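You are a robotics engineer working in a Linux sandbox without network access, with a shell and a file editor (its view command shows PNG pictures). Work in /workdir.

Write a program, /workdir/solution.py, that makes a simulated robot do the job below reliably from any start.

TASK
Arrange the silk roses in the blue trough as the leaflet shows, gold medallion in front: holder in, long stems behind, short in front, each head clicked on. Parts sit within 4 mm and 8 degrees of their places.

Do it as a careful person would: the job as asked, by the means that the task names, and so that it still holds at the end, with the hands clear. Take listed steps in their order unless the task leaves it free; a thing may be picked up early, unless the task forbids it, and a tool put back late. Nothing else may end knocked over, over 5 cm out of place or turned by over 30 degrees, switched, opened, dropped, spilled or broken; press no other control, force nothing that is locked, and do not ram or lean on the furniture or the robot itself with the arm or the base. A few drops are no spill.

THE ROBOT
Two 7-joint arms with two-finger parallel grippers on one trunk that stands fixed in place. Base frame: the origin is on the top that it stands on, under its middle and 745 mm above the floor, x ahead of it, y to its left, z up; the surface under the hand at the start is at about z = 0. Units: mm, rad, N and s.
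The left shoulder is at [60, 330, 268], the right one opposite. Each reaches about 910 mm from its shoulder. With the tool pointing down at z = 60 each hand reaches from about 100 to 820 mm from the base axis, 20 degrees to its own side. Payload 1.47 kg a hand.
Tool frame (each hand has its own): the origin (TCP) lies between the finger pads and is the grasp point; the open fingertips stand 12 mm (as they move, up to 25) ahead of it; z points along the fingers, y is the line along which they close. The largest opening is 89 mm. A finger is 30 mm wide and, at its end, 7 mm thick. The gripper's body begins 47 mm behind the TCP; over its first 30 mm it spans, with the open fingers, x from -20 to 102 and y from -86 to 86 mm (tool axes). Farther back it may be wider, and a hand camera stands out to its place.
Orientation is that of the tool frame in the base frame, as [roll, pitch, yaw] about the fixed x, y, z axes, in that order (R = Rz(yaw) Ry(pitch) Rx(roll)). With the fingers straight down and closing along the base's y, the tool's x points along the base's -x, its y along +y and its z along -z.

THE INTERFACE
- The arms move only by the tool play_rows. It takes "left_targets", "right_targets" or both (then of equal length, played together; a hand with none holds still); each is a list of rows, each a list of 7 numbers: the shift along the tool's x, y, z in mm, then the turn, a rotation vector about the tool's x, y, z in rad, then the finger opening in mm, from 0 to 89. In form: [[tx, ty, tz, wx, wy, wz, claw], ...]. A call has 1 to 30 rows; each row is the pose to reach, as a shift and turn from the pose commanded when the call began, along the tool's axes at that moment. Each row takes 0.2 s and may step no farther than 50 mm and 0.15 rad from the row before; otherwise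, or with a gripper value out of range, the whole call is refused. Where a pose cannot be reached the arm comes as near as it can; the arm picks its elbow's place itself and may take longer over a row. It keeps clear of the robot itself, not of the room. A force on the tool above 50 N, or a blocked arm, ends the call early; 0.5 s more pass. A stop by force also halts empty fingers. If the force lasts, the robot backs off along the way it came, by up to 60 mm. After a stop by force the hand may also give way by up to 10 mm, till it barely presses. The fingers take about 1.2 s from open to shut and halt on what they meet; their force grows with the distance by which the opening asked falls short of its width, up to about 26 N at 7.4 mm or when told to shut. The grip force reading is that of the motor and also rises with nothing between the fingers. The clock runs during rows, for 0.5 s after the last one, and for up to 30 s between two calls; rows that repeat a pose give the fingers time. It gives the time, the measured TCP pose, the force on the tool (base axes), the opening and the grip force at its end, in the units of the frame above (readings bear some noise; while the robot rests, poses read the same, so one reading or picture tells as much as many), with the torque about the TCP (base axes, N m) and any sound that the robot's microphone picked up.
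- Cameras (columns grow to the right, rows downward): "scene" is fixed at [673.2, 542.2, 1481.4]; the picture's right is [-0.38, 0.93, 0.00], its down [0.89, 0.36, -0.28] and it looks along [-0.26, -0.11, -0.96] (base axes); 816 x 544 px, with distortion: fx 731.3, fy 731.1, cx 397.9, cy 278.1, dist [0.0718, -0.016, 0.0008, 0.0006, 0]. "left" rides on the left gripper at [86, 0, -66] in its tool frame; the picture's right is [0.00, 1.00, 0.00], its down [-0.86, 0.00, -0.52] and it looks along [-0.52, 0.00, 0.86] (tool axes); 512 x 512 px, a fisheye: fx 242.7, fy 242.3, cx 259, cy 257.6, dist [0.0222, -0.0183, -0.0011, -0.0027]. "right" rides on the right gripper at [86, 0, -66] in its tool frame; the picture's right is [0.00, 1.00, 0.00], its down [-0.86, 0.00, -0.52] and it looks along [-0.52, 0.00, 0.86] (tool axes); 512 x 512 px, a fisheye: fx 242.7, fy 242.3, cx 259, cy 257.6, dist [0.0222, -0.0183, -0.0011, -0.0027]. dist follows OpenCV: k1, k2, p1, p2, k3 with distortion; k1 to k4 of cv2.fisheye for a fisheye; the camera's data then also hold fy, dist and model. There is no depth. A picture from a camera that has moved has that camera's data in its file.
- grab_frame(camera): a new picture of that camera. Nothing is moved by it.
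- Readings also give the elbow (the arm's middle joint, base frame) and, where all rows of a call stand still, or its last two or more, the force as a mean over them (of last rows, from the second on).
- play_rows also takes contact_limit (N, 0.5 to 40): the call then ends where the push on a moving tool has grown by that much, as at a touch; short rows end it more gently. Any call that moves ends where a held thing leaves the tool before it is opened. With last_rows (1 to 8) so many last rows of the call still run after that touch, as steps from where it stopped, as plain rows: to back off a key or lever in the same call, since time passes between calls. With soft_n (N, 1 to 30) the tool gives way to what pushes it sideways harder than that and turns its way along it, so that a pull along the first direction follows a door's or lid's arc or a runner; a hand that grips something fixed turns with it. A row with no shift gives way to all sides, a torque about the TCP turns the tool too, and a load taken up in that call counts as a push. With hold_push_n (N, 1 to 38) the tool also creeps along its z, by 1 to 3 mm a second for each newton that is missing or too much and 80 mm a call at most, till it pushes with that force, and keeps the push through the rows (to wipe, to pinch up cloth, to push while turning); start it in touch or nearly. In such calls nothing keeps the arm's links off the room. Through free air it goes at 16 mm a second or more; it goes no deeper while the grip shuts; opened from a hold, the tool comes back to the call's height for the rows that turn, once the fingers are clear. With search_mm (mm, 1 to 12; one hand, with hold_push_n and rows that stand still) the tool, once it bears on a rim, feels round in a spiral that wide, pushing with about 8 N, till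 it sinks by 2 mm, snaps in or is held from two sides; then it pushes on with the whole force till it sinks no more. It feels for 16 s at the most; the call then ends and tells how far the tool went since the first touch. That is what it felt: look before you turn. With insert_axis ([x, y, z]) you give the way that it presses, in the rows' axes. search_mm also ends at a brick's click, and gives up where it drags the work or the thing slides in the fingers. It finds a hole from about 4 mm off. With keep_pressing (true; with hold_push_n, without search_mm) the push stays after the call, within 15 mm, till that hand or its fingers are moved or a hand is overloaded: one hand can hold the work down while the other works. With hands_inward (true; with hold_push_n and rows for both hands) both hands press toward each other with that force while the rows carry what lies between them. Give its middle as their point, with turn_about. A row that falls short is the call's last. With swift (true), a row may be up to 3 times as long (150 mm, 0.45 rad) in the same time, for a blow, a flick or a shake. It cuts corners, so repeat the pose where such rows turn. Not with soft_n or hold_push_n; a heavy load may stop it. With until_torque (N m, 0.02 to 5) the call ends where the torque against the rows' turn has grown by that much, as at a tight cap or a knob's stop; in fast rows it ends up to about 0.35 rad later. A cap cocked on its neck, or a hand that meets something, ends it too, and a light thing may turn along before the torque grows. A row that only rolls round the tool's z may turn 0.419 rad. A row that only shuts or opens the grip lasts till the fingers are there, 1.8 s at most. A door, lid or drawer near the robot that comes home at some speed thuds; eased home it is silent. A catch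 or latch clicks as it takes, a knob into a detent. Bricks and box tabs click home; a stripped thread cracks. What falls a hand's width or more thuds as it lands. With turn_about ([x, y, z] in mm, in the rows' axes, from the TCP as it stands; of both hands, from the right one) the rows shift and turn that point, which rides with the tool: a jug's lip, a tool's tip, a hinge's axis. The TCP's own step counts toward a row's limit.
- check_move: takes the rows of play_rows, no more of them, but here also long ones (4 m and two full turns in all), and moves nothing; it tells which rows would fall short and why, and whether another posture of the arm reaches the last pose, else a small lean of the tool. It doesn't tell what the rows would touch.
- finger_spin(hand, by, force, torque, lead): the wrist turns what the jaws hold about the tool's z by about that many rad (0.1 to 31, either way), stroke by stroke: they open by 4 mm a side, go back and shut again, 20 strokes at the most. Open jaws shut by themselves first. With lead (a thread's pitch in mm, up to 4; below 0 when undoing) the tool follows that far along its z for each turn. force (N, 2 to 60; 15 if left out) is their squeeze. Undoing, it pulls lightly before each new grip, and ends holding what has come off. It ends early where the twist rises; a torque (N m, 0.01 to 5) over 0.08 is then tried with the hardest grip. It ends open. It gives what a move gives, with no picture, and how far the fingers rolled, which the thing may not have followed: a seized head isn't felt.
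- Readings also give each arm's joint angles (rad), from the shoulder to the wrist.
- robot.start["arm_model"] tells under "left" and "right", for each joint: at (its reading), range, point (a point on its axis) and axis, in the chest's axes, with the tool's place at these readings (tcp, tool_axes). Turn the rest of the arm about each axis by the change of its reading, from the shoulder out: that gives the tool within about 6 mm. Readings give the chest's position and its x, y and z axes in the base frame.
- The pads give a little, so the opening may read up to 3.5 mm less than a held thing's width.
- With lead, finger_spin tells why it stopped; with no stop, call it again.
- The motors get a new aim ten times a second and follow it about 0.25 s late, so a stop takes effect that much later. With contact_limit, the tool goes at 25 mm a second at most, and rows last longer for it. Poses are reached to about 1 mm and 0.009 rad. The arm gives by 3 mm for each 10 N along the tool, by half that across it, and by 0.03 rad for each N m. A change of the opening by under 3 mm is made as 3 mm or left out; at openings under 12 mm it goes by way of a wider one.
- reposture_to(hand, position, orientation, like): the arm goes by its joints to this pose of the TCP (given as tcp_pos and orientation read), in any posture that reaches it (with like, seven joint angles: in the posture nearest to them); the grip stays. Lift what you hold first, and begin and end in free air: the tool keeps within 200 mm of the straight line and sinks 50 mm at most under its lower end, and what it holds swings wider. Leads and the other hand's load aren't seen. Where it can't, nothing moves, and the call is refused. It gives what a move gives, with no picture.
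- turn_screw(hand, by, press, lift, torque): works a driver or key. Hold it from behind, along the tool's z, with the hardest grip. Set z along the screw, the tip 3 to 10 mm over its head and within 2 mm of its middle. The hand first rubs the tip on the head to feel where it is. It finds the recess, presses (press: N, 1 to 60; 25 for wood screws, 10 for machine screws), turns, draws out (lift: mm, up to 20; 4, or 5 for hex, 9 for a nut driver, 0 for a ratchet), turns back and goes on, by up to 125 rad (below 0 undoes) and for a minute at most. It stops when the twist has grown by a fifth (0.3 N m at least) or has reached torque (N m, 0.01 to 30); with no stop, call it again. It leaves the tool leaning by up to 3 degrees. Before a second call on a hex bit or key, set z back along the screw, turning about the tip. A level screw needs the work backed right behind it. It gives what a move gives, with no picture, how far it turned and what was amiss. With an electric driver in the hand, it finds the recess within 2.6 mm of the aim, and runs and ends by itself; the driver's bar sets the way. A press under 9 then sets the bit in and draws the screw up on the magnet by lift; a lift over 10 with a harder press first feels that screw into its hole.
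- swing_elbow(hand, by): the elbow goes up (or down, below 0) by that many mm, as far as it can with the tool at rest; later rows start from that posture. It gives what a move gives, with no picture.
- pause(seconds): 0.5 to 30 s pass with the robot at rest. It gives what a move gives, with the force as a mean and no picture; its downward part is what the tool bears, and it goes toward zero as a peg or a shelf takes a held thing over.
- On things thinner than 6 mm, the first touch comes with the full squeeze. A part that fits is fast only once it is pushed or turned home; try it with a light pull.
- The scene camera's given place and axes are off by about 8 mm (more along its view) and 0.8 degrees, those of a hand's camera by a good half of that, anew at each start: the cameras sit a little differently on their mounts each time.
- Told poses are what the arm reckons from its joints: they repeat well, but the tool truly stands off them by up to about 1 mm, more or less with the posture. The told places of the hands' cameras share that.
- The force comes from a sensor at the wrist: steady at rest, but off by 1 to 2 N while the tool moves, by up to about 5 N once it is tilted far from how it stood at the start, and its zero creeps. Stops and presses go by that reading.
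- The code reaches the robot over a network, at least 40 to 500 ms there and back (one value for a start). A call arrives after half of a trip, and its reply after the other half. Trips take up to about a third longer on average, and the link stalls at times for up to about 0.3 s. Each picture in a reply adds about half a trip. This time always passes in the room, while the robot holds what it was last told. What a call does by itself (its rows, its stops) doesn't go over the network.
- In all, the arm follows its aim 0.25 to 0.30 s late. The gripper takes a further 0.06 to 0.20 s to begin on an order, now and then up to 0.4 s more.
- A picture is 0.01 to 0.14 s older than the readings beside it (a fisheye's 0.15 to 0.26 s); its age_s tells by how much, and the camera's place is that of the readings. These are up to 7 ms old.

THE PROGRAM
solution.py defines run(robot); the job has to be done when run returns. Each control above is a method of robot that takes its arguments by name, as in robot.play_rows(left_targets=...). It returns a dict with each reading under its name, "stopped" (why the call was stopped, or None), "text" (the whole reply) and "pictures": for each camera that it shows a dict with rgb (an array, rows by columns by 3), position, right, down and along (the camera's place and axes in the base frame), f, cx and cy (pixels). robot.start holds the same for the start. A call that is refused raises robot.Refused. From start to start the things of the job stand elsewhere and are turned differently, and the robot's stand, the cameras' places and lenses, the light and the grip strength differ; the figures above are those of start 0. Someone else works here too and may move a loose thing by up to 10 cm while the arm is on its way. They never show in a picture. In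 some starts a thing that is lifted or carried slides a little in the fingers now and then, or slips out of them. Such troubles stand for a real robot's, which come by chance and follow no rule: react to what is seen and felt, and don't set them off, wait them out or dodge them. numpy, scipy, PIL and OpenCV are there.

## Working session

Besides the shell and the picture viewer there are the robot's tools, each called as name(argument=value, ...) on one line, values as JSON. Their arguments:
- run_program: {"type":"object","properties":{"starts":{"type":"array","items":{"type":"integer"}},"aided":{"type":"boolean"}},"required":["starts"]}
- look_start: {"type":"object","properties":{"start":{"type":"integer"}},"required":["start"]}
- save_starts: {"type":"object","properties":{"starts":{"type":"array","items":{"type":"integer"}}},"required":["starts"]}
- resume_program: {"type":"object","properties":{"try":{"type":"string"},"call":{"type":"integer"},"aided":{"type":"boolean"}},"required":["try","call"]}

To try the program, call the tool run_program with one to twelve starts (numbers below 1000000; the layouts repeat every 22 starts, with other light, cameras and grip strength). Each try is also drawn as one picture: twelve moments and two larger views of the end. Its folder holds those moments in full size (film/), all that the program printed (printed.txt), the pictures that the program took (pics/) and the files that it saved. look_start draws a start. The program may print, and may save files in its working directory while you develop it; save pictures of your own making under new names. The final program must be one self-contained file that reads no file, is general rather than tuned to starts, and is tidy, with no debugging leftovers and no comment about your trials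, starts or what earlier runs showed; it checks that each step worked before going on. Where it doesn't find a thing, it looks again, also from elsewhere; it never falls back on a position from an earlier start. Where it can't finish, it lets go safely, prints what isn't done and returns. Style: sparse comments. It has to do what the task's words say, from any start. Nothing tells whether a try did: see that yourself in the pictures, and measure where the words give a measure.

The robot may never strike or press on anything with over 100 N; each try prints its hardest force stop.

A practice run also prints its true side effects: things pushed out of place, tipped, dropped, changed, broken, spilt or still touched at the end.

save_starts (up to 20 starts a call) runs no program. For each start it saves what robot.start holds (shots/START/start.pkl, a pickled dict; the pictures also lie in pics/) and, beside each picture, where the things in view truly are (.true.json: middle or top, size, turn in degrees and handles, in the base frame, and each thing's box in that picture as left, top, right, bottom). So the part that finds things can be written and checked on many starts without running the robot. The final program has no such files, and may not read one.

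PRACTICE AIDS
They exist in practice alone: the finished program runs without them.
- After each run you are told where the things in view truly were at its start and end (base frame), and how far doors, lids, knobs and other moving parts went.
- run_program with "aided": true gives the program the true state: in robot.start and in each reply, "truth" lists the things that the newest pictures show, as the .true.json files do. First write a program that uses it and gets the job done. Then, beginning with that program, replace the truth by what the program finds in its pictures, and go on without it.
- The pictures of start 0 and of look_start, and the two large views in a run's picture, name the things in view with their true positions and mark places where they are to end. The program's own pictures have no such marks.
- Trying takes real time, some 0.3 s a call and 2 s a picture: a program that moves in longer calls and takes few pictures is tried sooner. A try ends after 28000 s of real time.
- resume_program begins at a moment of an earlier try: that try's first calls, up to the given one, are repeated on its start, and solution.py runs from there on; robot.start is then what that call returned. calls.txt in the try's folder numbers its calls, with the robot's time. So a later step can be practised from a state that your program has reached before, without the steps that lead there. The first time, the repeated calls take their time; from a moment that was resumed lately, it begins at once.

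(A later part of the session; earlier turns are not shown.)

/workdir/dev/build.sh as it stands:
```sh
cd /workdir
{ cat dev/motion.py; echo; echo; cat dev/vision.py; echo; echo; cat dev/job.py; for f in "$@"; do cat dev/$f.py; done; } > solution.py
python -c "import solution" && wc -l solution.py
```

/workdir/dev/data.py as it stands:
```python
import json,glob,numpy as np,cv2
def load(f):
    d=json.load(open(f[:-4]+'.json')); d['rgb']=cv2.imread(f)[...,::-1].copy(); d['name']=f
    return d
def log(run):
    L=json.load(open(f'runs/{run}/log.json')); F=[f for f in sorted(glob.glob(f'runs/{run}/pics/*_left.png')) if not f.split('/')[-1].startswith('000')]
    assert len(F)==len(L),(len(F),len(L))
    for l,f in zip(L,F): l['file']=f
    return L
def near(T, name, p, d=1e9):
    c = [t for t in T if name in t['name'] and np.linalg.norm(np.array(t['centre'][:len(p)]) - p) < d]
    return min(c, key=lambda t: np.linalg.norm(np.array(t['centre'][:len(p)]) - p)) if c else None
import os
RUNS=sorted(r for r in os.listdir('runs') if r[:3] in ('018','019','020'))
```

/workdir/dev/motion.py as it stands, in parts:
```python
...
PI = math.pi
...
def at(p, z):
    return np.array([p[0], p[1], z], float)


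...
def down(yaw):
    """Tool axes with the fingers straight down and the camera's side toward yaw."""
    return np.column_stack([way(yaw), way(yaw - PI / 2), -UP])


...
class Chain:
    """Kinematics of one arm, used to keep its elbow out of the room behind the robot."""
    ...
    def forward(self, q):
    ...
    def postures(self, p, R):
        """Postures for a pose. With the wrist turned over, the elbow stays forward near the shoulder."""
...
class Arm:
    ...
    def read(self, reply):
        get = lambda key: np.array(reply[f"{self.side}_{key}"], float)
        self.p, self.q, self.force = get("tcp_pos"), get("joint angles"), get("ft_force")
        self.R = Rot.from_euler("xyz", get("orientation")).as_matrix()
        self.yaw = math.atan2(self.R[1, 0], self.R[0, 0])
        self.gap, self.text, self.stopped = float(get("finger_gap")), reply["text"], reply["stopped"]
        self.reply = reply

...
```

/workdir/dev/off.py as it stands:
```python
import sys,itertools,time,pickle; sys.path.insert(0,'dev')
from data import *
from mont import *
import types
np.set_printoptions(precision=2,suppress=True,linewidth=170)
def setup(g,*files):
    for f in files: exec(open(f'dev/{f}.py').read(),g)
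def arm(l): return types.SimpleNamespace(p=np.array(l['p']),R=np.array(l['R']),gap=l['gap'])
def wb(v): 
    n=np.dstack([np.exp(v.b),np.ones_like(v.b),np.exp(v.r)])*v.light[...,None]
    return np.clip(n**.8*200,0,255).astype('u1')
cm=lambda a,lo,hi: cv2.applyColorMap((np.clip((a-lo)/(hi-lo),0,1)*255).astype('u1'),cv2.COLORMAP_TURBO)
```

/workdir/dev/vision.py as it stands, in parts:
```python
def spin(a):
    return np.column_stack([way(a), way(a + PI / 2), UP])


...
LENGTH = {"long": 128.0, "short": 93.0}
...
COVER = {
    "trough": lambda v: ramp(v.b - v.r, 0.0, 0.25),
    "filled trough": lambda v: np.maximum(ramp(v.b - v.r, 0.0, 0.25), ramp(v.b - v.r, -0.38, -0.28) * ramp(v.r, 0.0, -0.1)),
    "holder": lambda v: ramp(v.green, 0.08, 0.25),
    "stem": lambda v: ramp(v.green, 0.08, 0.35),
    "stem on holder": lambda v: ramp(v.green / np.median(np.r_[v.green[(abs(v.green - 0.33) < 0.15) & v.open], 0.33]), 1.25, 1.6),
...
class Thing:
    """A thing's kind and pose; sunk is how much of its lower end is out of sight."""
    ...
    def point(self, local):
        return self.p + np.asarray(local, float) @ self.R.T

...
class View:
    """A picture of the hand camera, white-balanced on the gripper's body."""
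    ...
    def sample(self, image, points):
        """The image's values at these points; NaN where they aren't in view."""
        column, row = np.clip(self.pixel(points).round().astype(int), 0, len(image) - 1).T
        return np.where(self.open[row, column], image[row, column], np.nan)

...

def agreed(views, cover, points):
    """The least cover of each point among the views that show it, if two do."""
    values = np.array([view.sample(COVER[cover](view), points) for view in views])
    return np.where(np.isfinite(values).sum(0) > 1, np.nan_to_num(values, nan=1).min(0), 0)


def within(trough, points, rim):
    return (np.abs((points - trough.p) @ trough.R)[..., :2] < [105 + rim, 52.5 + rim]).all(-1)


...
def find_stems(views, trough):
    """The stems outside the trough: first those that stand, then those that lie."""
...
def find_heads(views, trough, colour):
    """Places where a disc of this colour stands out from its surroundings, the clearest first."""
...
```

```bash
cd /workdir && cut -c1-150 runs/021_start11/dbg.txt | grep -v "survey<" | grep -v "look " | sed 's/stopped in row \([0-9]*\) (left hand): the force on the tool.*/STOP \1/' | tail -n +14
```

```text
 109.9 check_holder [-65.73 -26.17  80.    67.03  28.    80.  ]
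 127.8   fit best_fit long [254.69 -94.18   9.  ] d [ 0.15 -0.07  0.  ] dyaw -0.5 share 0.88 spill 0.20 err [0.69 0.82 0.  ] yaw 1.6 tilt 0.0/0
 127.8   fit best_fit long [253.35 -19.38   9.  ] d [-0.17  0.06  0.  ] dyaw 0.1 share 0.91 spill 0.31 err [0.35 0.62 0.  ] yaw 0.3 tilt 0.0/0
 127.8   fit best_fit short [383.02 -17.59   9.  ] d [-0.    0.02  0.  ] dyaw -0.2 share 0.90 spill 0.15 err [ 0.02 -0.59 -0.5 ] yaw 0.2 tilt 0.0/0
 127.8   fit best_fit short [381.7   57.36   9.  ] d [0.05 0.06 0.  ] dyaw -0.1 share 0.89 spill 0.09 err [-0.3  -0.64 -0.5 ] yaw 0.9 tilt 0.0/0
 127.8   fit best_fit short [384.23 -92.29   9.  ] d [0.05 0.05 0.  ] dyaw -0.4 share 0.85 spill 0.12 err [ 0.23 -0.29 -0.5 ] yaw -0.5 tilt 0.0/0
 127.8   fit best_fit long [252.15  55.81   9.  ] d [-0.06  0.11  0.  ] dyaw -0.1 share 0.93 spill 0.25 err [0.15 0.81 0.  ] yaw 0.6 tilt 0.0/0
 127.8 take_stock [('long', [255.0, -94.0, 9.0], 0.0), ('long', [253.0, -19.0, 9.0], 0.0), ('short', [383.0, -18.0, 9.0], 0.0), ('short', [382.0, 57.0
 137.2 study long [251.99  55.04   9.  ] yaw -179.8 share 0.96 err [-0.01  0.04  0.  ] yaw -0.8 tilt 0.0/0
 146.7 study long [252.06  55.04   9.17] yaw -179.1 share 0.96 err [0.06 0.04 0.17] yaw -0.1 tilt 0.0/0
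 152.9 take long [ -0.82  -0.1  118.93] gap 8.0
 164.2   fit track trough [262.63 197.6    0.  ] d [-0.46 -0.64  0.  ] dyaw 0.0 share 0.98 spill 0.01 err [-0.37 -1.4  -0.  ] yaw -0.6 tilt 0.0/0
 169.2   fit sight long [320.22 151.1  106.53] d [ 0.5  -2.61 -1.44] dyaw -3.7 share 0.83 spill 0.04 err [ 0.19 -0.57 -1.48] yaw -3.2 tilt 1.2/0
 169.2 sight hole [319.22 152.46  80.  ] held [ -3.5    0.11 120.34]
 170.9   fit sight long [319.28 151.7  107.39] d [ 0.21 -0.38 -1.42] dyaw 0.4 share 0.84 spill 0.04 err [ 0.42 -1.02 -2.61] yaw -3.5 tilt 0.3/1
 170.9 sight hole [319.36 152.44  80.  ] held [ -3.95   0.24 121.74]
 175.8 aim [319.19 151.91  87.09]
 180.9   X [319.4 151.8 163.3] [0.3 0.6 0.9] ["STOP 8
 182.5 put_stem 
 184.0   fit check_stem long [319.14 154.21  42.55] d [ 0.07  1.78 -1.45] dyaw 5.5 share 0.92 spill 0.12 err [ 1.14 -0.79 -1.45] yaw 1.9 tilt 0.0/0
 195.0   fit check_stem long [319.25 153.26  41.89] d [ 0.18  0.83 -2.11] dyaw 0.1 share 0.92 spill 0.15 err [ 0.25 -0.74 -2.11] yaw 2.4 tilt 0.0/0
 201.8 study long [252.87 -20.09   9.  ] yaw -178.4 share 0.91 err [-0.13 -0.09  0.  ] yaw 0.6 tilt 0.0/0
 211.2 study long [253.13 -19.73   8.61] yaw -179.1 share 0.93 err [ 0.13  0.27 -0.39] yaw -0.1 tilt 0.0/0
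 217.4 take long [ -0.92  -0.47 118.89] gap 8.0
 225.4   fit track trough [262.66 197.49   0.  ] d [-0.44 -0.75  0.  ] dyaw 0.0 share 0.97 spill 0.01 err [-0.34 -1.51 -0.  ] yaw -0.6 tilt 0.0/0
 230.4   fit sight long [288.99 208.45 106.  ] d [ 0.48 -2.18 -2.31] dyaw 0.5 share 0.93 spill 0.07 err [ 0.01 -0.79 -3.02] yaw 0.8 tilt 1.6/0
 230.4 sight hole [288.01 212.2   80.  ] held [ -3.15   0.17 121.19]
 232.0   fit sight long [289.12 212.02 107.17] d [ 1.09 -0.03 -1.01] dyaw 0.7 share 0.93 spill 0.05 err [ 0.55 -1.04 -3.83] yaw 1.0 tilt 0.5/1
 232.0 sight hole [288.26 212.35  80.  ] held [ -3.36   1.24 122.2 ]
 235.7 aim [288.25 212.48  87.15]
 238.2   X [287.4 211.5 196.5] [ 0.6  0.  -0.1] ["STOP 8
 243.1 aim [289.39 212.42  77.27]
 244.7   X [287.9 211.3 196.3] [0.1 0.2 0.7] ["STOP 3
 249.6 aim [287.76 213.71  77.25]
 251.2   X [286.9 213.1 196.4] [ 0.2 -0.1  0.1] ["STOP 3
 256.1 aim [288.85 210.8   76.96]
 260.1   X [287.1 211.  162.5] [0.  0.1 1. ] ["STOP 7
 261.7 put_stem 
 263.2   fit check_stem long [287.11 214.12  46.76] d [-1.32  3.14  2.76] dyaw 1.2 share 0.95 spill 0.18 err [0.11 1.12 2.76] yaw 2.5 tilt 0.0/0
 270.5 study long [254.43 -95.27   9.  ] yaw -178.1 share 0.91 err [ 0.43 -0.27  0.  ] yaw 0.9 tilt 0.0/0
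 279.8 study long [254.69 -94.8    8.58] yaw -179.1 share 0.92 err [ 0.69  0.2  -0.42] yaw -0.1 tilt 0.0/0
 285.8 take long [  0.01  -0.32 119.32] gap 8.0
 293.7   fit track trough [261.97 198.04   0.  ] d [-1.13 -0.2   0.  ] dyaw -0.1 share 0.97 spill 0.02 err [-1.03 -0.96 -0.  ] yaw -0.7 tilt 0.0/0
 298.7   fit sight long [259.5  266.61 105.99] d [ 1.23 -3.56 -1.49] dyaw 0.4 share 0.90 spill 0.05 err [ 0.32 -0.66 -2.03] yaw -0.1 tilt 1.6/0
 298.7 sight hole [256.45 270.86  80.  ] held [ -3.7    0.69 120.78]
 300.4   fit sight long [257.14 270.95 107.8 ] d [-0.18  0.06 -0.57] dyaw 0.6 share 0.91 spill 0.05 err [ 1.06 -0.97 -2.2 ] yaw 1.0 tilt 0.1/2
 300.4 sight hole [256.47 270.86  80.  ] held [ -3.63   0.51 121.35]
 305.4 aim [257.18 270.84  87.1 ]
 308.1   X [255.6 269.8 195.2] [ 0.4  0.1 -0.1] ["STOP 8
 312.9 aim [256.62 270.33  77.  ]
 317.0   X [255.6 269.4 162.8] [ 0.4 -0.1  0.8] ["STOP 8
 318.7 put_stem 
 320.2   fit check_stem long [256.37 273.61  47.87] d [-0.73  3.76  3.87] dyaw 0.9 share 0.94 spill 0.15 err [0.37 1.61 3.87] yaw 1.2 tilt 0.0/0
 327.1 study short [381.66  56.98   9.  ] yaw -178.5 share 0.92 err [-0.34 -1.02 -0.5 ] yaw 0.5 tilt 0.0/0
 333.6 study short [381.84  57.3    8.95] yaw -178.8 share 0.92 err [-0.16 -0.7  -0.55] yaw 0.2 tilt 0.0/0
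 339.6 take short [ 0.91 -0.86 91.04] gap 8.0
 349.9   fit track trough [262.58 198.86   0.  ] d [-0.51  0.62  0.  ] dyaw 0.0 share 0.96 spill 0.01 err [-0.42 -0.14 -0.  ] yaw -0.6 tilt 0.0/0
 355.0   fit sight short [270.14 127.03 111.6 ] d [0.17 0.2  3.34] dyaw 1.9 share 0.86 spill 0.04 err [-0.15  0.49  3.1 ] yaw 2.1 tilt 0.7/0
 355.0 sight hole [270.22 129.26  80.  ] held [ 0.89 -0.24 87.7 ]
 356.7   fit sight short [270.38 127.72 108.62] d [ 0.1  -0.48  0.42] dyaw 6.0 share 0.86 spill 0.05 err [-0.53  0.14  4.12] yaw 7.6 tilt 0.5/1
 356.7 sight hole [270.4  129.31  80.  ] held [ 1.28  0.04 87.27]
 359.2 aim [270.48 129.23  87.12]
 364.0   X [270.3 128.9 134.9] [0.9 0.2 0.7] ["STOP 8
 365.7 put_stem 
 367.3   fit check_stem short [272.36 127.38  48.88] d [ 1.84 -1.96  4.88] dyaw -11.6 share 0.95 spill 0.14 err [ 2.36 -2.62  4.38] yaw -4.2 tilt 0.0/
 378.2   fit check_stem short [271.88 128.03  48.19] d [ 1.36 -1.32  4.19] dyaw 0.7 share 0.94 spill 0.13 err [ 1.88 -1.97  3.69] yaw -2.9 tilt 0.0/0
 387.4 study short [383.15 -17.9    9.  ] yaw -178.3 share 0.94 err [ 0.15 -0.9  -0.5 ] yaw 0.7 tilt 0.0/0
 393.9 study short [383.16 -17.66   8.88] yaw -178.6 share 0.94 err [ 0.16 -0.66 -0.62] yaw 0.4 tilt 0.0/0
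 399.9 take short [ 0.16  0.32 91.62] gap 8.0
 410.6   fit track trough [262.6  198.81   0.  ] d [-0.49  0.56  0.  ] dyaw 0.1 share 0.96 spill 0.02 err [-0.4  -0.19 -0.  ] yaw -0.6 tilt 0.0/0
 415.7   fit sight short [239.27 183.99 112.52] d [ 0.12 -0.45  4.34] dyaw 5.5 share 0.87 spill 0.06 err [0.19 0.97 4.01] yaw 5.7 tilt 1.2/0
 415.7 sight hole [238.51 187.11  80.  ] held [ 0.56  0.28 87.28]
 417.4   fit sight short [238.92 186.8  108.39] d [ 0.53 -0.29  0.67] dyaw -2.0 share 0.88 spill 0.09 err [-0.32  1.06  4.89] yaw 3.5 tilt 0.4/1
 417.4 sight hole [238.78 187.01  80.  ] held [ 1.13  0.09 86.6 ]
 419.9 aim [238.67 186.86  87.29]
 424.6   X [238.7 185.9 135.5] [0.2 0.7 1.4] ["STOP 7
 426.3 put_stem 
 427.8   fit check_stem short [240.53 185.02  48.22] d [ 1.66 -1.64  4.22] dyaw -7.4 share 0.93 spill 0.16 err [ 2.53 -1.98  3.72] yaw -4.1 tilt 0.0/0
 438.7   fit check_stem short [240.3  185.32  47.87] d [ 1.43 -1.34  3.87] dyaw 1.4 share 0.93 spill 0.20 err [ 2.3  -1.68  3.37] yaw -2.3 tilt 0.0/0
 448.0 study short [384.32 -92.64   9.  ] yaw -178.5 share 0.93 err [ 0.32 -0.64 -0.5 ] yaw 0.5 tilt 0.0/0
 458.7 study short [384.56 -92.5    8.61] yaw -178.9 share 0.94 err [ 0.56 -0.5  -0.89] yaw 0.1 tilt 0.0/0
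 464.9 take short [-0.2  -0.18 91.59] gap 8.0
 473.7   fit track trough [262.12 197.87   0.  ] d [-0.98 -0.37  0.  ] dyaw -0.2 share 0.96 spill 0.01 err [-0.88 -1.13 -0.  ] yaw -0.8 tilt 0.0/0
 478.7   fit sight short [210.64 241.81 109.65] d [ 1.56 -1.92  1.24] dyaw 4.9 share 0.90 spill 0.08 err [ 1.07 -0.08  1.14] yaw 5.3 tilt 1.5/0
 478.7 sight hole [207.44 244.9   80.  ] held [-2.32  1.28 90.35]
 480.4   fit sight short [206.83 244.92 107.55] d [-0.24  0.38 -0.06] dyaw 1.2 share 0.88 spill 0.05 err [ 0.48 -0.36  1.05] yaw 6.5 tilt 0.9/2
 480.4 sight hole [207.37 244.75  80.  ] held [-1.93  1.06 90.42]
 485.5 aim [206.61 244.33  86.86]
 490.5   X [206.2 244.6 135.3] [0.5 0.2 0.9] ["STOP 8
 492.2 put_stem 
 493.6   fit check_stem short [207.09 246.3   45.58] d [-0.12  2.07  1.58] dyaw -4.8 share 0.95 spill 0.11 err [1.09 0.3  1.08] yaw 1.6 tilt 0.0/0
 504.8   fit check_stem short [206.92 248.17  48.97] d [-0.29  3.95  4.97] dyaw -1.1 share 0.95 spill 0.16 err [-0.08  3.17  4.47] yaw 1.2 tilt 0.0/0
 523.5 take_stock [('pink', [376.0, 412.0, 52.0], 0.0), ('pink', [252.0, 492.0, 52.0], 0.0), ('red', [256.0, 410.0, 52.0], 0.0), ('white', [378.0, 492
 533.3   fit pick_head pink [375.64 412.28  51.28] d [-0.36  0.28 -0.72] dyaw 0.0 share 0.98 spill 0.02 err [ 0.64 -0.72 -1.22] yaw 89.0 tilt 0.0/0
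 538.3   fit pick_head pink [374.96 412.25  52.  ] d [-0.68 -0.03  0.  ] dyaw 0.0 share 0.97 spill 0.02 err [-0.04 -0.75 -0.5 ] yaw 89.0 tilt 0.0/0
 543.3 take pink [-0.21  0.34  5.3 ] gap 48.5
 553.9   fit track trough [262.27 199.09   0.  ] d [-0.83  0.85  0.  ] dyaw 0.0 share 0.95 spill 0.01 err [-0.73  0.09 -0.  ] yaw -0.6 tilt 0.0/0
 562.7 aim [207.57 244.52 176.4 ]
 565.2   X [208.1 244.6 166.4] [0.5 0.2 1.2] ["STOP 9
 567.2   X [206.8 244.3 164.9] [0.5 0.4 2.4] ['heard: snap', "STOP 5
 570.0 put_head 
 588.5 take_stock [('pink', [252.0, 494.0, 52.0], 0.0), ('red', [256.0, 410.0, 52.0], 0.0), ('white', [378.0, 494.0, 52.0], 0.0), ('white', [250.0, 57
 588.5 TROUBLE no yellow head is seen
 604.0 take_stock [('pink', [252.0, 494.0, 52.0], 0.0), ('red', [256.0, 410.0, 52.0], 0.0), ('white', [378.0, 494.0, 52.0], 0.0), ('white', [250.0, 57
 604.0 TROUBLE no yellow head is seen
 619.7 take_stock [('pink', [252.0, 494.0, 52.0], 0.0), ('red', [256.0, 412.0, 52.0], 0.0), ('white', [378.0, 494.0, 52.0], 0.0), ('white', [252.0, 57
 619.7 TROUBLE no yellow head is seen
 636.0 take_stock [('pink', [254.0, 490.0, 52.0], 0.0), ('red', [256.0, 408.0, 52.0], 0.0), ('white', [378.0, 494.0, 52.0], 0.0), ('white', [250.0, 57
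 636.0 TROUBLE no yellow head is seen
 653.1 take_stock [('pink', [252.0, 492.0, 52.0], 0.0), ('red', [254.0, 412.0, 52.0], 0.0), ('white', [378.0, 494.0, 52.0], 0.0), ('white', [250.0, 57
 662.9   fit pick_head pink [254.   491.79  51.24] d [ 2.   -0.21 -0.76] dyaw 0.0 share 0.97 spill 0.02 err [ 1.   -0.21 -1.26] yaw 89.0 tilt 0.0/0
 668.0   fit pick_head pink [253.67 491.95  52.  ] d [-0.33  0.16  0.  ] dyaw 0.0 share 0.97 spill 0.04 err [ 0.67 -0.05 -0.5 ] yaw 89.0 tilt 0.0/0
 673.7 take pink [-1.31  0.32  5.8 ] gap 48.5
 681.1   fit track trough [263.24 197.89   0.  ] d [ 0.15 -0.35  0.  ] dyaw 0.2 share 0.92 spill 0.02 err [ 0.24 -1.11 -0.  ] yaw -0.5 tilt 0.0/0
 689.8 aim [270.62 129.84 175.7 ]
 692.3   X [270.3 130.6 166.7] [0.2 0.5 1.1] ["STOP 8
 694.3   X [269.7 130.3 165.7] [0.1 0.4 2.8] ['heard: snap', "STOP 5
 697.0 put_head 
 708.3   fit pick_head white [374.35 494.93  56.  ] d [-3.65  0.93  4.  ] dyaw 0.0 share 0.96 spill 0.23 err [ 1.35 -0.07  3.5 ] yaw 89.0 tilt 0.0/0
 713.4   fit pick_head white [373.22 494.07  52.  ] d [-1.13 -0.86  0.  ] dyaw 0.0 share 0.99 spill 0.08 err [ 0.22 -0.93 -0.5 ] yaw 89.0 tilt 0.0/0
 718.9 take white [-0.37 -0.07  5.2 ] gap 48.5
 725.8   fit track trough [262.15 198.15   0.  ] d [-0.95 -0.09  0.  ] dyaw 0.0 share 0.94 spill 0.01 err [-0.85 -0.85 -0.  ] yaw -0.6 tilt 0.0/0
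 733.2 aim [256.39 270.29 211.  ]
 735.1   X [256.9 270.5 208.2] [0.3 0.7 1.1] ["STOP 5
 737.4 aim [257.87 268.5  206.4 ]
 738.9   X [258.4 268.3 208.1] [0.6 0.7 1.2] ["STOP 3
 743.8 aim [256.29 271.49 205.8 ]
 745.8   X [256.9 271.7 202. ] [0.7 0.6 1.7] ["STOP 6
 747.7   X [255.9 271.4 199.7] [ 1.1  0.8 16.1] ['heard: snap']
 751.3 put_head 
 762.4   fit pick_head red [255.57 409.55  47.73] d [ 1.57 -2.45 -4.27] dyaw 0.0 share 0.95 spill 0.02 err [ 0.57 -0.45 -4.77] yaw 89.0 tilt 0.0/0
 767.5   fit pick_head red [255.13 409.7   52.  ] d [-0.44  0.15  0.  ] dyaw 0.0 share 0.95 spill 0.01 err [ 0.13 -0.3  -0.5 ] yaw 89.0 tilt 0.0/0
 772.5 take red [ 0.25 -0.23  4.9 ] gap 48.5
 779.8   fit track trough [263.07 197.84   0.  ] d [-0.03 -0.4   0.  ] dyaw -0.1 share 0.92 spill 0.02 err [ 0.07 -1.16 -0.  ] yaw -0.7 tilt 0.0/0
 787.2 aim [286.88 211.01 211.5 ]
 789.2   X [287.8 210.2 207.8] [0.4 0.6 1. ] ["STOP 6
 794.2 aim [289.41 209.83 206.  ]
 795.8   X [290.  209.  207.6] [0.3 0.  1.7] ["STOP 4
 800.6 aim [288.28 212.91 206.6 ]
 802.8   X [289.  212.5 201.3] [0.5 0.5 1.2] ["STOP 7
 804.9   X [287.4 213.  199.7] [0.6 0.6 2.3] ['heard: snap', "STOP 5
 807.6 put_head 
 818.7   fit pick_head white [252.43 573.54  53.47] d [ 2.43 -2.46  1.47] dyaw 0.0 share 0.96 spill 0.27 err [ 0.43 -0.46  0.97] yaw 89.0 tilt 0.0/0
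 823.7   fit pick_head white [251.51 573.7   52.  ] d [-0.92  0.16  0.  ] dyaw 0.0 share 0.98 spill 0.08 err [-0.49 -0.3  -0.5 ] yaw 89.0 tilt 0.0/0
 830.0 take white [-0.56 -0.06  5.3 ] gap 48.5
 837.4   fit track trough [263.77 198.02   0.  ] d [ 0.67 -0.22  0.  ] dyaw -0.2 share 0.88 spill 0.01 err [ 0.77 -0.98 -0.  ] yaw -0.9 tilt 0.0/0
 845.0 aim [318.88 152.1  211.  ]
 847.4   X [318.6 153.1 201.3] [-0.2  0.5  1.4] ["STOP 8
 849.5   X [318.1 152.6 200.2] [0.3 0.7 2.6] ['heard: snap', "STOP 5
 852.2 put_head 
```

```bash
cd /workdir && cat dev/mont.py; cat runs/021_start2/printed.txt | cut -c1-200 | tail -8; cat > dev/w1.py <<'E'
from off import *
setup(globals(),'motion','vision')
L=log('021_start2'); V=[View(load(l['file']),arm(l),np.array(l['mount'])) for l in L[28:34]]
cv2.imwrite('v/a.png',np.vstack([np.hstack([wb(v) for v in V[:3]]),np.hstack([wb(v) for v in V[3:]])]))
for t in L[31]['truth']+L[28]['truth']+L[33]['truth']: print(t['name'],t['centre'])
E
python dev/w1.py | sort -u
```

```text
import sys,cv2,numpy as np,glob
def br(a,g=0.7):
    a=a.astype(np.float32)/255
    m=np.percentile(a.max(2),99)
    return np.clip((a/max(m,.2))**g*255,0,255).astype('uint8')
def mont(files,out,cols=3,scale=1,crop=None,g=0.7):
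    ims=[]
    for f in files:
        a=cv2.imread(f) if isinstance(f,str) else f
        if crop: a=a[crop[1]:crop[3],crop[0]:crop[2]]
        a=br(a,g) if g else a
        a=cv2.resize(a,None,fx=scale,fy=scale,interpolation=cv2.INTER_CUBIC if scale>=1 else cv2.INTER_AREA)
        if isinstance(f,str): cv2.putText(a,f.split('/')[-1][:-4],(4,16),0,0.55,(0,255,255),1)
        ims.append(a)
    h=max(a.shape[0] for a in ims); w=max(a.shape[1] for a in ims)
    ims=[np.pad(a,((0,h-a.shape[0]),(0,w-a.shape[1]),(0,0))) for a in ims]
    while len(ims)%cols: ims.append(np.zeros_like(ims[0]))
    cv2.imwrite(out,np.vstack([np.hstack(ims[i:i+cols]) for i in range(0,len(ims),cols)]))
red head: the hand touched something
red head: the hand touched something
not done: red head
white head: the head has moved
white head: the head has moved
white head: the head has moved
white head: the head has moved
not done: white head
blue flower trough [305.0, 311.0, 47.0]
brown work board [350.0, 310.0, 16.0]
green stem holder [307.0, 311.0, 70.0]
long rose stem [272.0, -18.0, 73.0]
long rose stem [274.0, 57.0, 73.0]
long rose stem [276.0, 132.0, 73.0]
pink silk rose [297.0, 569.0, 42.0]
pink silk rose [414.0, 484.0, 42.0]
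red silk rose [295.0, 487.0, 42.0]
short rose stem [402.0, -21.0, 56.0]
short rose stem [404.0, 54.0, 56.0]
short rose stem [406.0, 129.0, 56.0]
white silk rose [299.0, 651.0, 42.0]
white silk rose [416.0, 566.0, 42.0]
yellow silk rose [419.0, 648.0, 42.0]
```

View /workdir/v/a.png

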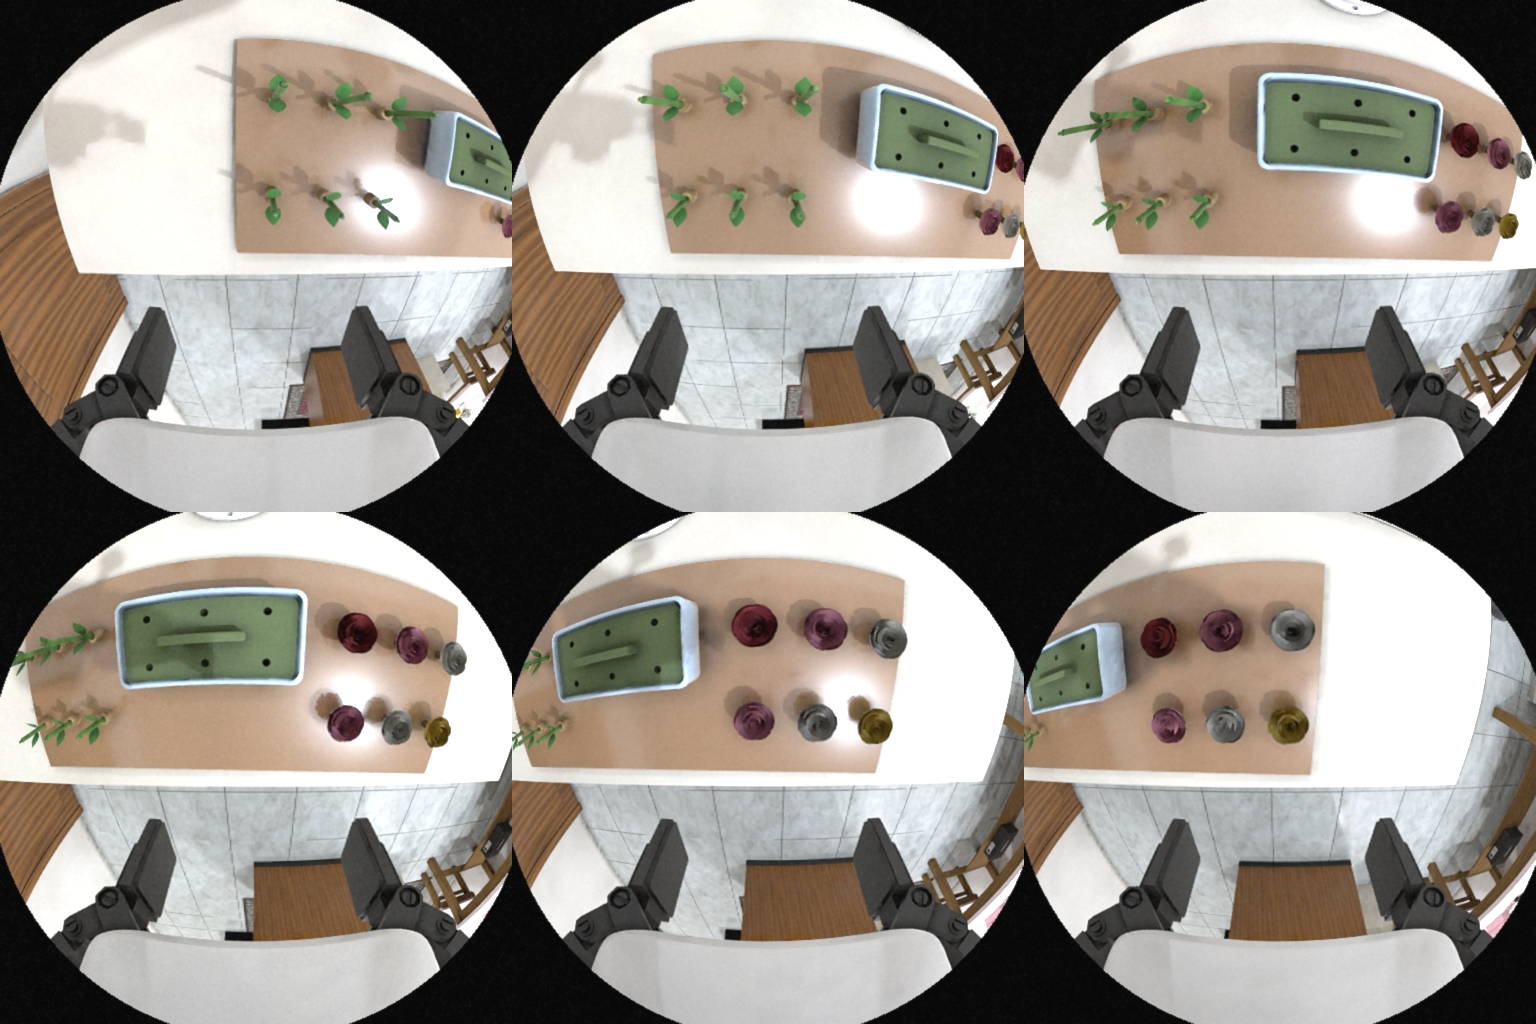

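```bash
cd /workdir && python - <<'E'
import json,glob
for s in (9,14,16,18):
    T={}
    for f in glob.glob(f'shots/{s}/pics/*.true.json'):
        d=json.load(open(f)); d=d if isinstance(d,list) else d.get('things',d)
        for t in d: T[(t['name'],tuple(t['centre']))]=t
    print(s)
    for k,t in sorted(T.items()):
        if 'stem' in k[0] or 'trough' in k[0] or 'board' in k[0]: print('  ',{a:b for a,b in t.items() if a not in('box',)})
E
tail -5 runs/021_start11/calls.txt | cut -c1-200; ls runs | tr '\n' ' '
```

```text
9
   {'name': 'blue flower trough', 'centre': [303.0, 331.0, 47.0], 'size': [210.0, 105.0, 76.0], 'yaw': 87.0, 'tilt': 0, 'foot_top_z': [9.0, 85.0]}
   {'name': 'brown work board', 'centre': [348.0, 328.0, 16.0], 'size': [760.0, 320.0, 31.0], 'yaw': 87.0, 'tilt': 0, 'foot_top_z': [0.0, 31.0]}
   {'name': 'green stem holder', 'centre': [448.0, 323.0, 43.0], 'size': [194.0, 89.0, 68.0], 'yaw': 87.0, 'tilt': 0, 'foot_top_z': [9.0, 77.0]}
   {'name': 'long rose stem', 'centre': [260.0, 3.0, 73.0], 'size': [45.0, 20.0, 128.0], 'yaw': 177.0, 'tilt': 0, 'foot_top_z': [9.0, 137.0]}
   {'name': 'long rose stem', 'centre': [264.0, 77.0, 73.0], 'size': [45.0, 20.0, 128.0], 'yaw': 177.0, 'tilt': 0, 'foot_top_z': [9.0, 137.0]}
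   {'name': 'long rose stem', 'centre': [268.0, 152.0, 73.0], 'size': [45.0, 20.0, 128.0], 'yaw': 177.0, 'tilt': 0, 'foot_top_z': [9.0, 137.0]}
   {'name': 'short rose stem', 'centre': [370.0, -21.0, 56.0], 'size': [45.0, 20.0, 93.0], 'yaw': -40.0, 'tilt': 0, 'foot_top_z': [9.0, 102.0]}
   {'name': 'short rose stem', 'centre': [394.0, 70.0, 56.0], 'size': [45.0, 20.0, 93.0], 'yaw': 177.0, 'tilt': 0, 'foot_top_z': [9.0, 102.0]}
   {'name': 'short rose stem', 'centre': [396.0, 161.0, 56.0], 'size': [45.0, 20.0, 93.0], 'yaw': 15.0, 'tilt': 0, 'foot_top_z': [9.0, 102.0]}
14
   {'name': 'blue flower trough', 'centre': [311.0, 327.0, 47.0], 'size': [210.0, 105.0, 76.0], 'yaw': 91.0, 'tilt': 0, 'foot_top_z': [9.0, 85.0]}
   {'name': 'brown work board', 'centre': [356.0, 328.0, 16.0], 'size': [760.0, 320.0, 31.0], 'yaw': 91.0, 'tilt': 0, 'foot_top_z': [0.0, 31.0]}
   {'name': 'green stem holder', 'centre': [456.0, 330.0, 43.0], 'size': [194.0, 89.0, 68.0], 'yaw': 91.0, 'tilt': 0, 'foot_top_z': [9.0, 77.0]}
   {'name': 'long rose stem', 'centre': [281.0, -21.0, 22.0], 'size': [45.0, 20.0, 128.0], 'yaw': 55.0, 'tilt': 89, 'foot_top_z': [11.0, 33.0]}
   {'name': 'long rose stem', 'centre': [289.0, 147.0, 73.0], 'size': [45.0, 20.0, 128.0], 'yaw': -179.0, 'tilt': 0, 'foot_top_z': [9.0, 137.0]}
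   {'name': 'long rose stem', 'centre': [291.0, 72.0, 73.0], 'size': [45.0, 20.0, 128.0], 'yaw': -179.0, 'tilt': 0, 'foot_top_z': [9.0, 137.0]}
   {'name': 'short rose stem', 'centre': [419.0, 149.0, 56.0], 'size': [45.0, 20.0, 93.0], 'yaw': -179.0, 'tilt': 0, 'foot_top_z': [9.0, 102.0]}
   {'name': 'short rose stem', 'centre': [421.0, 74.0, 56.0], 'size': [45.0, 20.0, 93.0], 'yaw': -179.0, 'tilt': 0, 'foot_top_z': [9.0, 102.0]}
   {'name': 'short rose stem', 'centre': [422.0, -1.0, 56.0], 'size': [45.0, 20.0, 93.0], 'yaw': -179.0, 'tilt': 0, 'foot_top_z': [9.0, 102.0]}
16
   {'name': 'blue flower trough', 'centre': [299.0, 312.0, 47.0], 'size': [210.0, 105.0, 76.0], 'yaw': 90.0, 'tilt': 0, 'foot_top_z': [9.0, 85.0]}
   {'name': 'green stem holder', 'centre': [444.0, 312.0, 43.0], 'size': [194.0, 89.0, 68.0], 'yaw': 90.0, 'tilt': 0, 'foot_top_z': [9.0, 77.0]}
   {'name': 'long rose stem', 'centre': [275.0, 132.0, 73.0], 'size': [45.0, 20.0, 128.0], 'yaw': -180.0, 'tilt': 0, 'foot_top_z': [9.0, 137.0]}
   {'name': 'long rose stem', 'centre': [276.0, -18.0, 73.0], 'size': [45.0, 20.0, 128.0], 'yaw': -180.0, 'tilt': 0, 'foot_top_z': [9.0, 137.0]}
   {'name': 'long rose stem', 'centre': [276.0, 57.0, 73.0], 'size': [45.0, 20.0, 128.0], 'yaw': -180.0, 'tilt': 0, 'foot_top_z': [9.0, 137.0]}
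   {'name': 'short rose stem', 'centre': [405.0, 132.0, 56.0], 'size': [45.0, 20.0, 93.0], 'yaw': -180.0, 'tilt': 0, 'foot_top_z': [9.0, 102.0]}
   {'name': 'short rose stem', 'centre': [406.0, 57.0, 56.0], 'size': [45.0, 20.0, 93.0], 'yaw': -180.0, 'tilt': 0, 'foot_top_z': [9.0, 102.0]}
   {'name': 'short rose stem', 'centre': [471.0, -80.0, 11.0], 'size': [45.0, 20.0, 93.0], 'yaw': 58.0, 'tilt': 96, 'foot_top_z': [-4.0, 25.0]}
18
   {'name': 'blue flower trough', 'centre': [351.0, 300.0, 47.0], 'size': [210.0, 105.0, 76.0], 'yaw': 90.0, 'tilt': 0, 'foot_top_z': [9.0, 85.0]}
   {'name': 'brown work board', 'centre': [396.0, 300.0, 16.0], 'size': [760.0, 320.0, 31.0], 'yaw': 90.0, 'tilt': 0, 'foot_top_z': [0.0, 31.0]}
   {'name': 'green stem holder', 'centre': [496.0, 300.0, 43.0], 'size': [194.0, 89.0, 68.0], 'yaw': 90.0, 'tilt': 0, 'foot_top_z': [9.0, 77.0]}
   {'name': 'long rose stem', 'centre': [327.0, -30.0, 73.0], 'size': [45.0, 20.0, 128.0], 'yaw': -180.0, 'tilt': 0, 'foot_top_z': [9.0, 137.0]}
   {'name': 'long rose stem', 'centre': [327.0, 45.0, 73.0], 'size': [45.0, 20.0, 128.0], 'yaw': -180.0, 'tilt': 0, 'foot_top_z': [9.0, 137.0]}
   {'name': 'long rose stem', 'centre': [327.0, 120.0, 73.0], 'size': [45.0, 20.0, 128.0], 'yaw': -180.0, 'tilt': 0, 'foot_top_z': [9.0, 137.0]}
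   {'name': 'short rose stem', 'centre': [440.0, -48.0, 56.0], 'size': [45.0, 20.0, 93.0], 'yaw': -15.0, 'tilt': 0, 'foot_top_z': [9.0, 102.0]}
   {'name': 'short rose stem', 'centre': [457.0, 45.0, 56.0], 'size': [45.0, 20.0, 93.0], 'yaw': -180.0, 'tilt': 0, 'foot_top_z': [9.0, 102.0]}
   {'name': 'short rose stem', 'centre': [457.0, 120.0, 56.0], 'size': [45.0, 20.0, 93.0], 'yaw': -180.0, 'tilt': 0, 'foot_top_z': [9.0, 102.0]}
484 850.6 s play_rows
485 852.2 s play_rows
486 853.7 s play_rows
487 854.0 s grab_frame
488 855.7 s play_rows
002_start3 003_start3 004_start3 005_start3 006_start3 007_start3 008_start3 009_start3 010_start3 011_start3 012_start3 013_start0 013_start1 013_start10 013_start9 014_start10 015_start4 016_start4 017_start4 018_start10 019_start11 019_start2 019_start5 019_start6 019_start7 019_start8 020_start12 020_start13 020_start14 020_start15 020_start16 020_start17 020_start18 020_start9 021_start11 021_start2 
```

save_starts(starts=[36,38,31,58,60])

```text
shots/36: start.pkl, pics/000_scene.true.json, pics/000_right.true.json, pics/000_left.true.json
shots/38: start.pkl, pics/000_scene.true.json, pics/000_right.true.json, pics/000_left.true.json
shots/31: start.pkl, pics/000_scene.true.json, pics/000_right.true.json, pics/000_left.true.json
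shots/58: start.pkl, pics/000_scene.true.json, pics/000_right.true.json, pics/000_left.true.json
shots/60: start.pkl, pics/000_scene.true.json, pics/000_right.true.json, pics/000_left.true.json
```

```bash
cd /workdir && python - <<'E'
import json,glob
for s in (9,31,14,36,58,16,38,60):
    T={}
    for f in glob.glob(f'shots/{s}/pics/*.true.json'):
        d=json.load(open(f)); d=d if isinstance(d,list) else d.get('things',d)
        for t in d: T[(t['name'],tuple(t['centre']))]=t
    print(s,[(k[0][:5],[int(c) for c in k[1]],int(t['yaw']),t['tilt']) for k,t in sorted(T.items()) if 'trough' in k[0] or ('rose stem' in k[0] and (t['tilt'] or abs(abs(t['yaw'])-180)>8))])
E
```

```text
9 [('blue ', [303, 331, 47], 87, 0), ('short', [370, -21, 56], -40, 0), ('short', [396, 161, 56], 15, 0)]
31 [('blue ', [303, 331, 47], 87, 0), ('short', [370, -22, 56], -40, 0), ('short', [396, 161, 56], 15, 0)]
14 [('blue ', [311, 327, 47], 91, 0), ('long ', [281, -21, 22], 55, 89)]
36 [('blue ', [311, 327, 47], 91, 0), ('long ', [281, -21, 22], 55, 89)]
58 [('blue ', [311, 327, 47], 91, 0), ('long ', [281, -20, 22], 55, 89)]
16 [('blue ', [299, 312, 47], 90, 0), ('short', [471, -80, 11], 58, 96)]
38 [('blue ', [300, 312, 47], 90, 0), ('short', [471, -80, 11], 58, 96)]
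60 [('blue ', [300, 312, 47], 90, 0), ('short', [471, -80, 11], 58, 96)]
```

```bash
cd /workdir && cat > dev/w2.py <<'E'
from off import *
setup(globals(),'motion','vision')
st=pickle.load(open('shots/14/start.pkl','rb'))
c=Chain(st,'left'); print(c.limits.T); p,R,P,A=c.forward(c.zero); print(np.hstack([P,A]),p)
def solve(p,R,q):
    for _ in range(80):
        here,t,P,A=c.forward(q); e=np.r_[p-here,300*Rot.from_matrix(R@t.T).as_rotvec()]
        if np.linalg.norm(e)<.5: return q
        J=np.vstack([np.cross(A,here-P).T,300*A.T]); J[:,2]=0
        s=J.T@np.linalg.solve(J@J.T+25*np.eye(6),e); q=q+s/max(1,abs(s).max()/.3)
for x,y in((400,220),(450,310),(500,300),(430,355)):
  for q0 in c.postures(np.array([x,y,200.]),down(PI/2)):
    print(x,y,q0,c.forward(q0)[2][3])
    for b,z in((-.7,38),(.87,100)):
        q=q0
        for t in np.linspace(0,1,8):
            R=down(PI/2)@Rot.from_rotvec([0,-b*t,0]).as_matrix(); q=solve(np.array([x,y,200+(z-200)*t]),R,q)
        print('     ',R[:,2],q,c.forward(q)[2][3])
E
python dev/w2.py
```

```text
[[-3.05 -2.02 -3.05 -0.05 -3.05 -1.66 -3.05]
 [ 3.05  2.06  3.05  3.16  3.05  3.11  3.05]]
[[ 60.   330.   267.9    0.     0.    -1.  ]
 [ 60.   330.   267.9   -0.71   0.71   0.  ]
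 [-13.1  257.   542.1    0.25   0.25  -0.94]
 [ 29.7  281.5  560.1   -0.52   0.85   0.09]
 [328.8  465.3  564.5   -0.82  -0.53   0.21]
 [328.8  465.3  564.5   -0.54   0.84  -0.  ]
 [392.8  506.3  467.5   -0.     0.     1.  ]] [392.9 506.3 317.7]
400 220 [-0.43  0.22  0.86  1.94  2.95 -1.06 -1.06] [165.55 334.56 546.26]
      [ 0.    0.64 -0.76] [ 0.06  1.03  0.86  1.88  2.02 -1.51 -0.02] [325.97 273.16 389.05]
      [-0.   -0.76 -0.64] [-1.03  0.74  0.86  2.15  3.58 -0.76 -2.19] [209.32 500.6  460.9 ]
400 220 [ 0.31 -0.35 -0.    2.47  0.    1.02  1.88] [ 11.89 345.54 561.32]
      [ 0.    0.64 -0.76] [ 0.62  0.31 -0.    2.32 -0.64  1.07  2.67] [173.61 249.13 530.97]
      [-0.   -0.76 -0.64] [-0.13  0.01 -0.    2.59  1.07  1.04  0.63] [115.26 337.29 560.38]
400 220 [ 0.31 -0.35 -0.    2.47  0.    1.02  1.88] [ 11.88 345.54 561.32]
      [ 0.    0.64 -0.76] [ 0.62  0.31 -0.    2.32 -0.64  1.07  2.67] [173.61 249.13 530.97]
      [-0.   -0.76 -0.64] [-0.13  0.01 -0.    2.59  1.07  1.04  0.63] [115.26 337.29 560.38]
450 310 [-0.43  0.31  0.6   1.79  2.95 -1.1  -1.34] [190.07 357.06 534.36]
      [ 0.    0.64 -0.76] [ 0.02  0.88  0.6   1.88  2.04 -1.31 -0.27] [312.9  295.43 421.18]
      [-0.   -0.76 -0.64] [-0.9   0.81  0.6   1.82  3.58 -1.02 -2.26] [233.63 501.36 438.6 ]
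450 310 [ 0.05 -0.23 -0.    2.37  0.    1.    1.62] [ 43.99 330.8  565.21]
      [ 0.    0.64 -0.76] [ 0.36  0.31 -0.    2.33 -0.82  0.97  2.57] [190.74 281.13 530.9 ]
      [-0.   -0.76 -0.64] [-0.36  0.2  -0.    2.33  0.89  1.18  0.61] [163.93 368.59 544.24]
450 310 [ 0.05 -0.23 -0.    2.37  0.    1.    1.62] [ 43.99 330.8  565.21]
      [ 0.    0.64 -0.76] [ 0.36  0.31 -0.    2.33 -0.82  0.97  2.57] [190.74 281.13 530.9 ]
      [-0.   -0.76 -0.64] [-0.36  0.2  -0.    2.33  0.89  1.18  0.61] [163.93 368.59 544.24]
500 300 [-0.21  0.46  0.4   1.54  2.95 -1.17 -1.34] [234.3  346.51 508.73]
      [ 0.    0.64 -0.76] [ 0.17  0.95  0.4   1.58  2.15 -1.3  -0.48] [319.4  264.16 398.38]
      [-0.   -0.76 -0.64] [-0.66  0.87  0.4   1.61  3.7  -1.12 -2.27] [273.43 470.22 420.99]
500 300 [-0.21  0.46  0.4   1.54  2.95 -1.18 -1.34] [234.3  346.5  508.72]
      [ 0.    0.64 -0.76] [ 0.17  0.95  0.4   1.58  2.15 -1.3  -0.48] [319.4  264.14 398.38]
      [-0.   -0.76 -0.64] [-0.66  0.87  0.4   1.61  3.7  -1.12 -2.27] [273.44 470.21 420.99]
500 300 [ 0.07 -0.06  0.    2.2   0.    1.01  1.64] [ 93.86 327.67 563.7 ]
      [ 0.    0.64 -0.76] [ 0.35  0.43  0.    2.14 -0.79  1.02  2.5 ] [219.5  272.46 512.64]
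      [-0.   -0.76 -0.64] [-0.3   0.32  0.    2.17  0.91  1.18  0.68] [195.17 371.48 529.93]
500 300 [ 0.07 -0.06 -0.    2.2   0.    1.01  1.64] [ 93.85 327.68 563.7 ]
      [ 0.    0.64 -0.76] [ 0.35  0.43 -0.    2.14 -0.79  1.02  2.5 ] [219.5  272.44 512.64]
      [-0.   -0.76 -0.64] [-0.3   0.32 -0.    2.17  0.91  1.18  0.68] [195.17 371.47 529.93]
430 355 [-0.68  0.25  0.73  1.88  2.95 -1.08 -1.45] [168.44 372.99 541.84]
      [ 0.    0.64 -0.76] [-0.19  0.86  0.73  2.07  1.92 -1.32 -0.19] [309.1  343.03 430.46]
      [-0.   -0.76 -0.64] [-1.09  0.87  0.73  1.8   3.4  -1.06 -2.19] [206.87 534.38 426.98]
430 355 [-0.07 -0.3  -0.    2.43  0.    1.01  1.5 ] [ 23.76 327.52 563.42]
      [ 0.    0.64 -0.76] [ 0.25  0.23 -0.    2.45 -0.91  0.91  2.57] [175.01 300.19 540.91]
      [-0.   -0.76 -0.64] [-0.48  0.21 -0.    2.32  0.8   1.24  0.57] [158.76 381.7  543.99]
430 355 [-0.07 -0.3  -0.    2.43  0.    1.01  1.5 ] [ 23.76 327.52 563.42]
      [ 0.    0.64 -0.76] [ 0.25  0.23 -0.    2.45 -0.91  0.91  2.57] [175.01 300.19 540.91]
      [-0.   -0.76 -0.64] [-0.48  0.21 -0.    2.32  0.8   1.24  0.57] [158.76 381.7  543.99]
```

```bash
cd /workdir && python - <<'E'
s=open('dev/vision.py').read()
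old=s[s.index('def agreed('):s.index('def within(')]
new='''def agreed(views, cover, points):
    """The least cover of each point among the three nearest views, if two of them show it."""
    values = np.array([view.sample(COVER[cover](view), points) for view in views])
    order = np.argsort([np.linalg.norm(points - view.p, axis=1) for view in views], 0)
    values = np.take_along_axis(values, order[:3], 0)
    return np.where(np.isfinite(values).sum(0) > 1, np.nan_to_num(values, nan=1).min(0), 0)


'''
open('dev/vision.py','w').write(s.replace(old,new))
E
cat > dev/w3.py <<'E'
from off import *
setup(globals(),'motion','vision')
def groups(run):
    L=log(run); G=[];g=[]
    for l in L:
        if l['tag']=='survey<take_stock':
            if g and (len(g)>=6): G.append(g); g=[]
            g.append(l)
        elif g: G.append(g); g=[]
    return G+([g] if g else [])
if __name__=='__main__':
  for run in sys.argv[2:]:
    for g in groups(run)[:int(sys.argv[1])]:
        V=[View(load(l['file']),arm(l),np.array(l['mount'])) for l in g]
        T={tuple(t['centre']):t for l in g for t in l['truth']}.values()
        t=near(T,'trough',[300,300]); tr=Thing('trough',at(t['centre'],0),spin(math.radians(t['yaw'])))
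        T=[t for t in T if 'rose' in t['name'] and not within(tr,np.array(t['centre']),0)]
        t0=time.time(); S=find_stems(V,tr); out=[]; t1=time.time()
        for s in S:
            c=s.point([0,0,LENGTH[s.kind]/2]); u=near(T,s.kind,c,12)
            if u: T.remove(u)
            else: out.append(('FALSE',s.kind,c.round(),round(s.share,2)))
        for col in ('pink','red','yellow','white'):
            n=sum(col in t['name'] for t in T)
            H=find_heads(V,tr,col)
            for k,h in enumerate(H):
                u=near(T,col,h.p[:2],10)
                if u: T.remove(u)
                elif k<n or col!='white': out.append(('FALSE',col,k,h.p))
        print(run,g[0]['t'],len(S),'%.1fs'%(t1-t0),out,[('MISS',t['name'],t['centre']) for t in T])
E
python dev/w3.py 12 021_start2 021_start11
```

```text
021_start2 134.6 5 1.8s [] [('MISS', 'short rose stem', [406.0, 129.0, 56.0])]
021_start2 265.9 4 1.4s [] []
021_start2 279.7 4 1.4s [] []
021_start2 295.5 3 1.2s [] [('MISS', 'short rose stem', [406.0, 129.0, 56.0])]
021_start2 311.2 3 1.2s [] [('MISS', 'short rose stem', [406.0, 129.0, 56.0])]
021_start2 325.3 3 1.3s [] [('MISS', 'short rose stem', [406.0, 129.0, 56.0])]
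021_start2 399.6 2 1.1s [] [('MISS', 'short rose stem', [406.0, 129.0, 56.0])]
021_start2 413.7 3 1.3s [] []
021_start2 427.6 2 1.1s [] [('MISS', 'short rose stem', [406.0, 129.0, 56.0])]
021_start2 501.8 2 1.2s [] []
021_start2 515.7 2 1.1s [] []
021_start2 529.8 1 1.0s [] [('MISS', 'short rose stem', [406.0, 129.0, 56.0])]
021_start11 115.6 6 1.6s [] [('MISS', 'rose leaflet', [15.0, 646.0, 133.0])]
021_start11 512.0 0 0.8s [] [('MISS', 'rose leaflet', [15.0, 649.0, 133.0])]
021_start11 576.8 0 0.9s [] [('MISS', 'rose leaflet', [15.0, 649.0, 133.0])]
021_start11 592.5 0 0.8s [] [('MISS', 'rose leaflet', [15.0, 649.0, 133.0])]
021_start11 608.0 0 0.9s [] [('MISS', 'rose leaflet', [15.0, 649.0, 133.0])]
021_start11 623.7 0 0.8s [] [('MISS', 'rose leaflet', [15.0, 649.0, 133.0])]
021_start11 640.7 0 0.9s [] [('MISS', 'rose leaflet', [15.0, 649.0, 133.0])]
```

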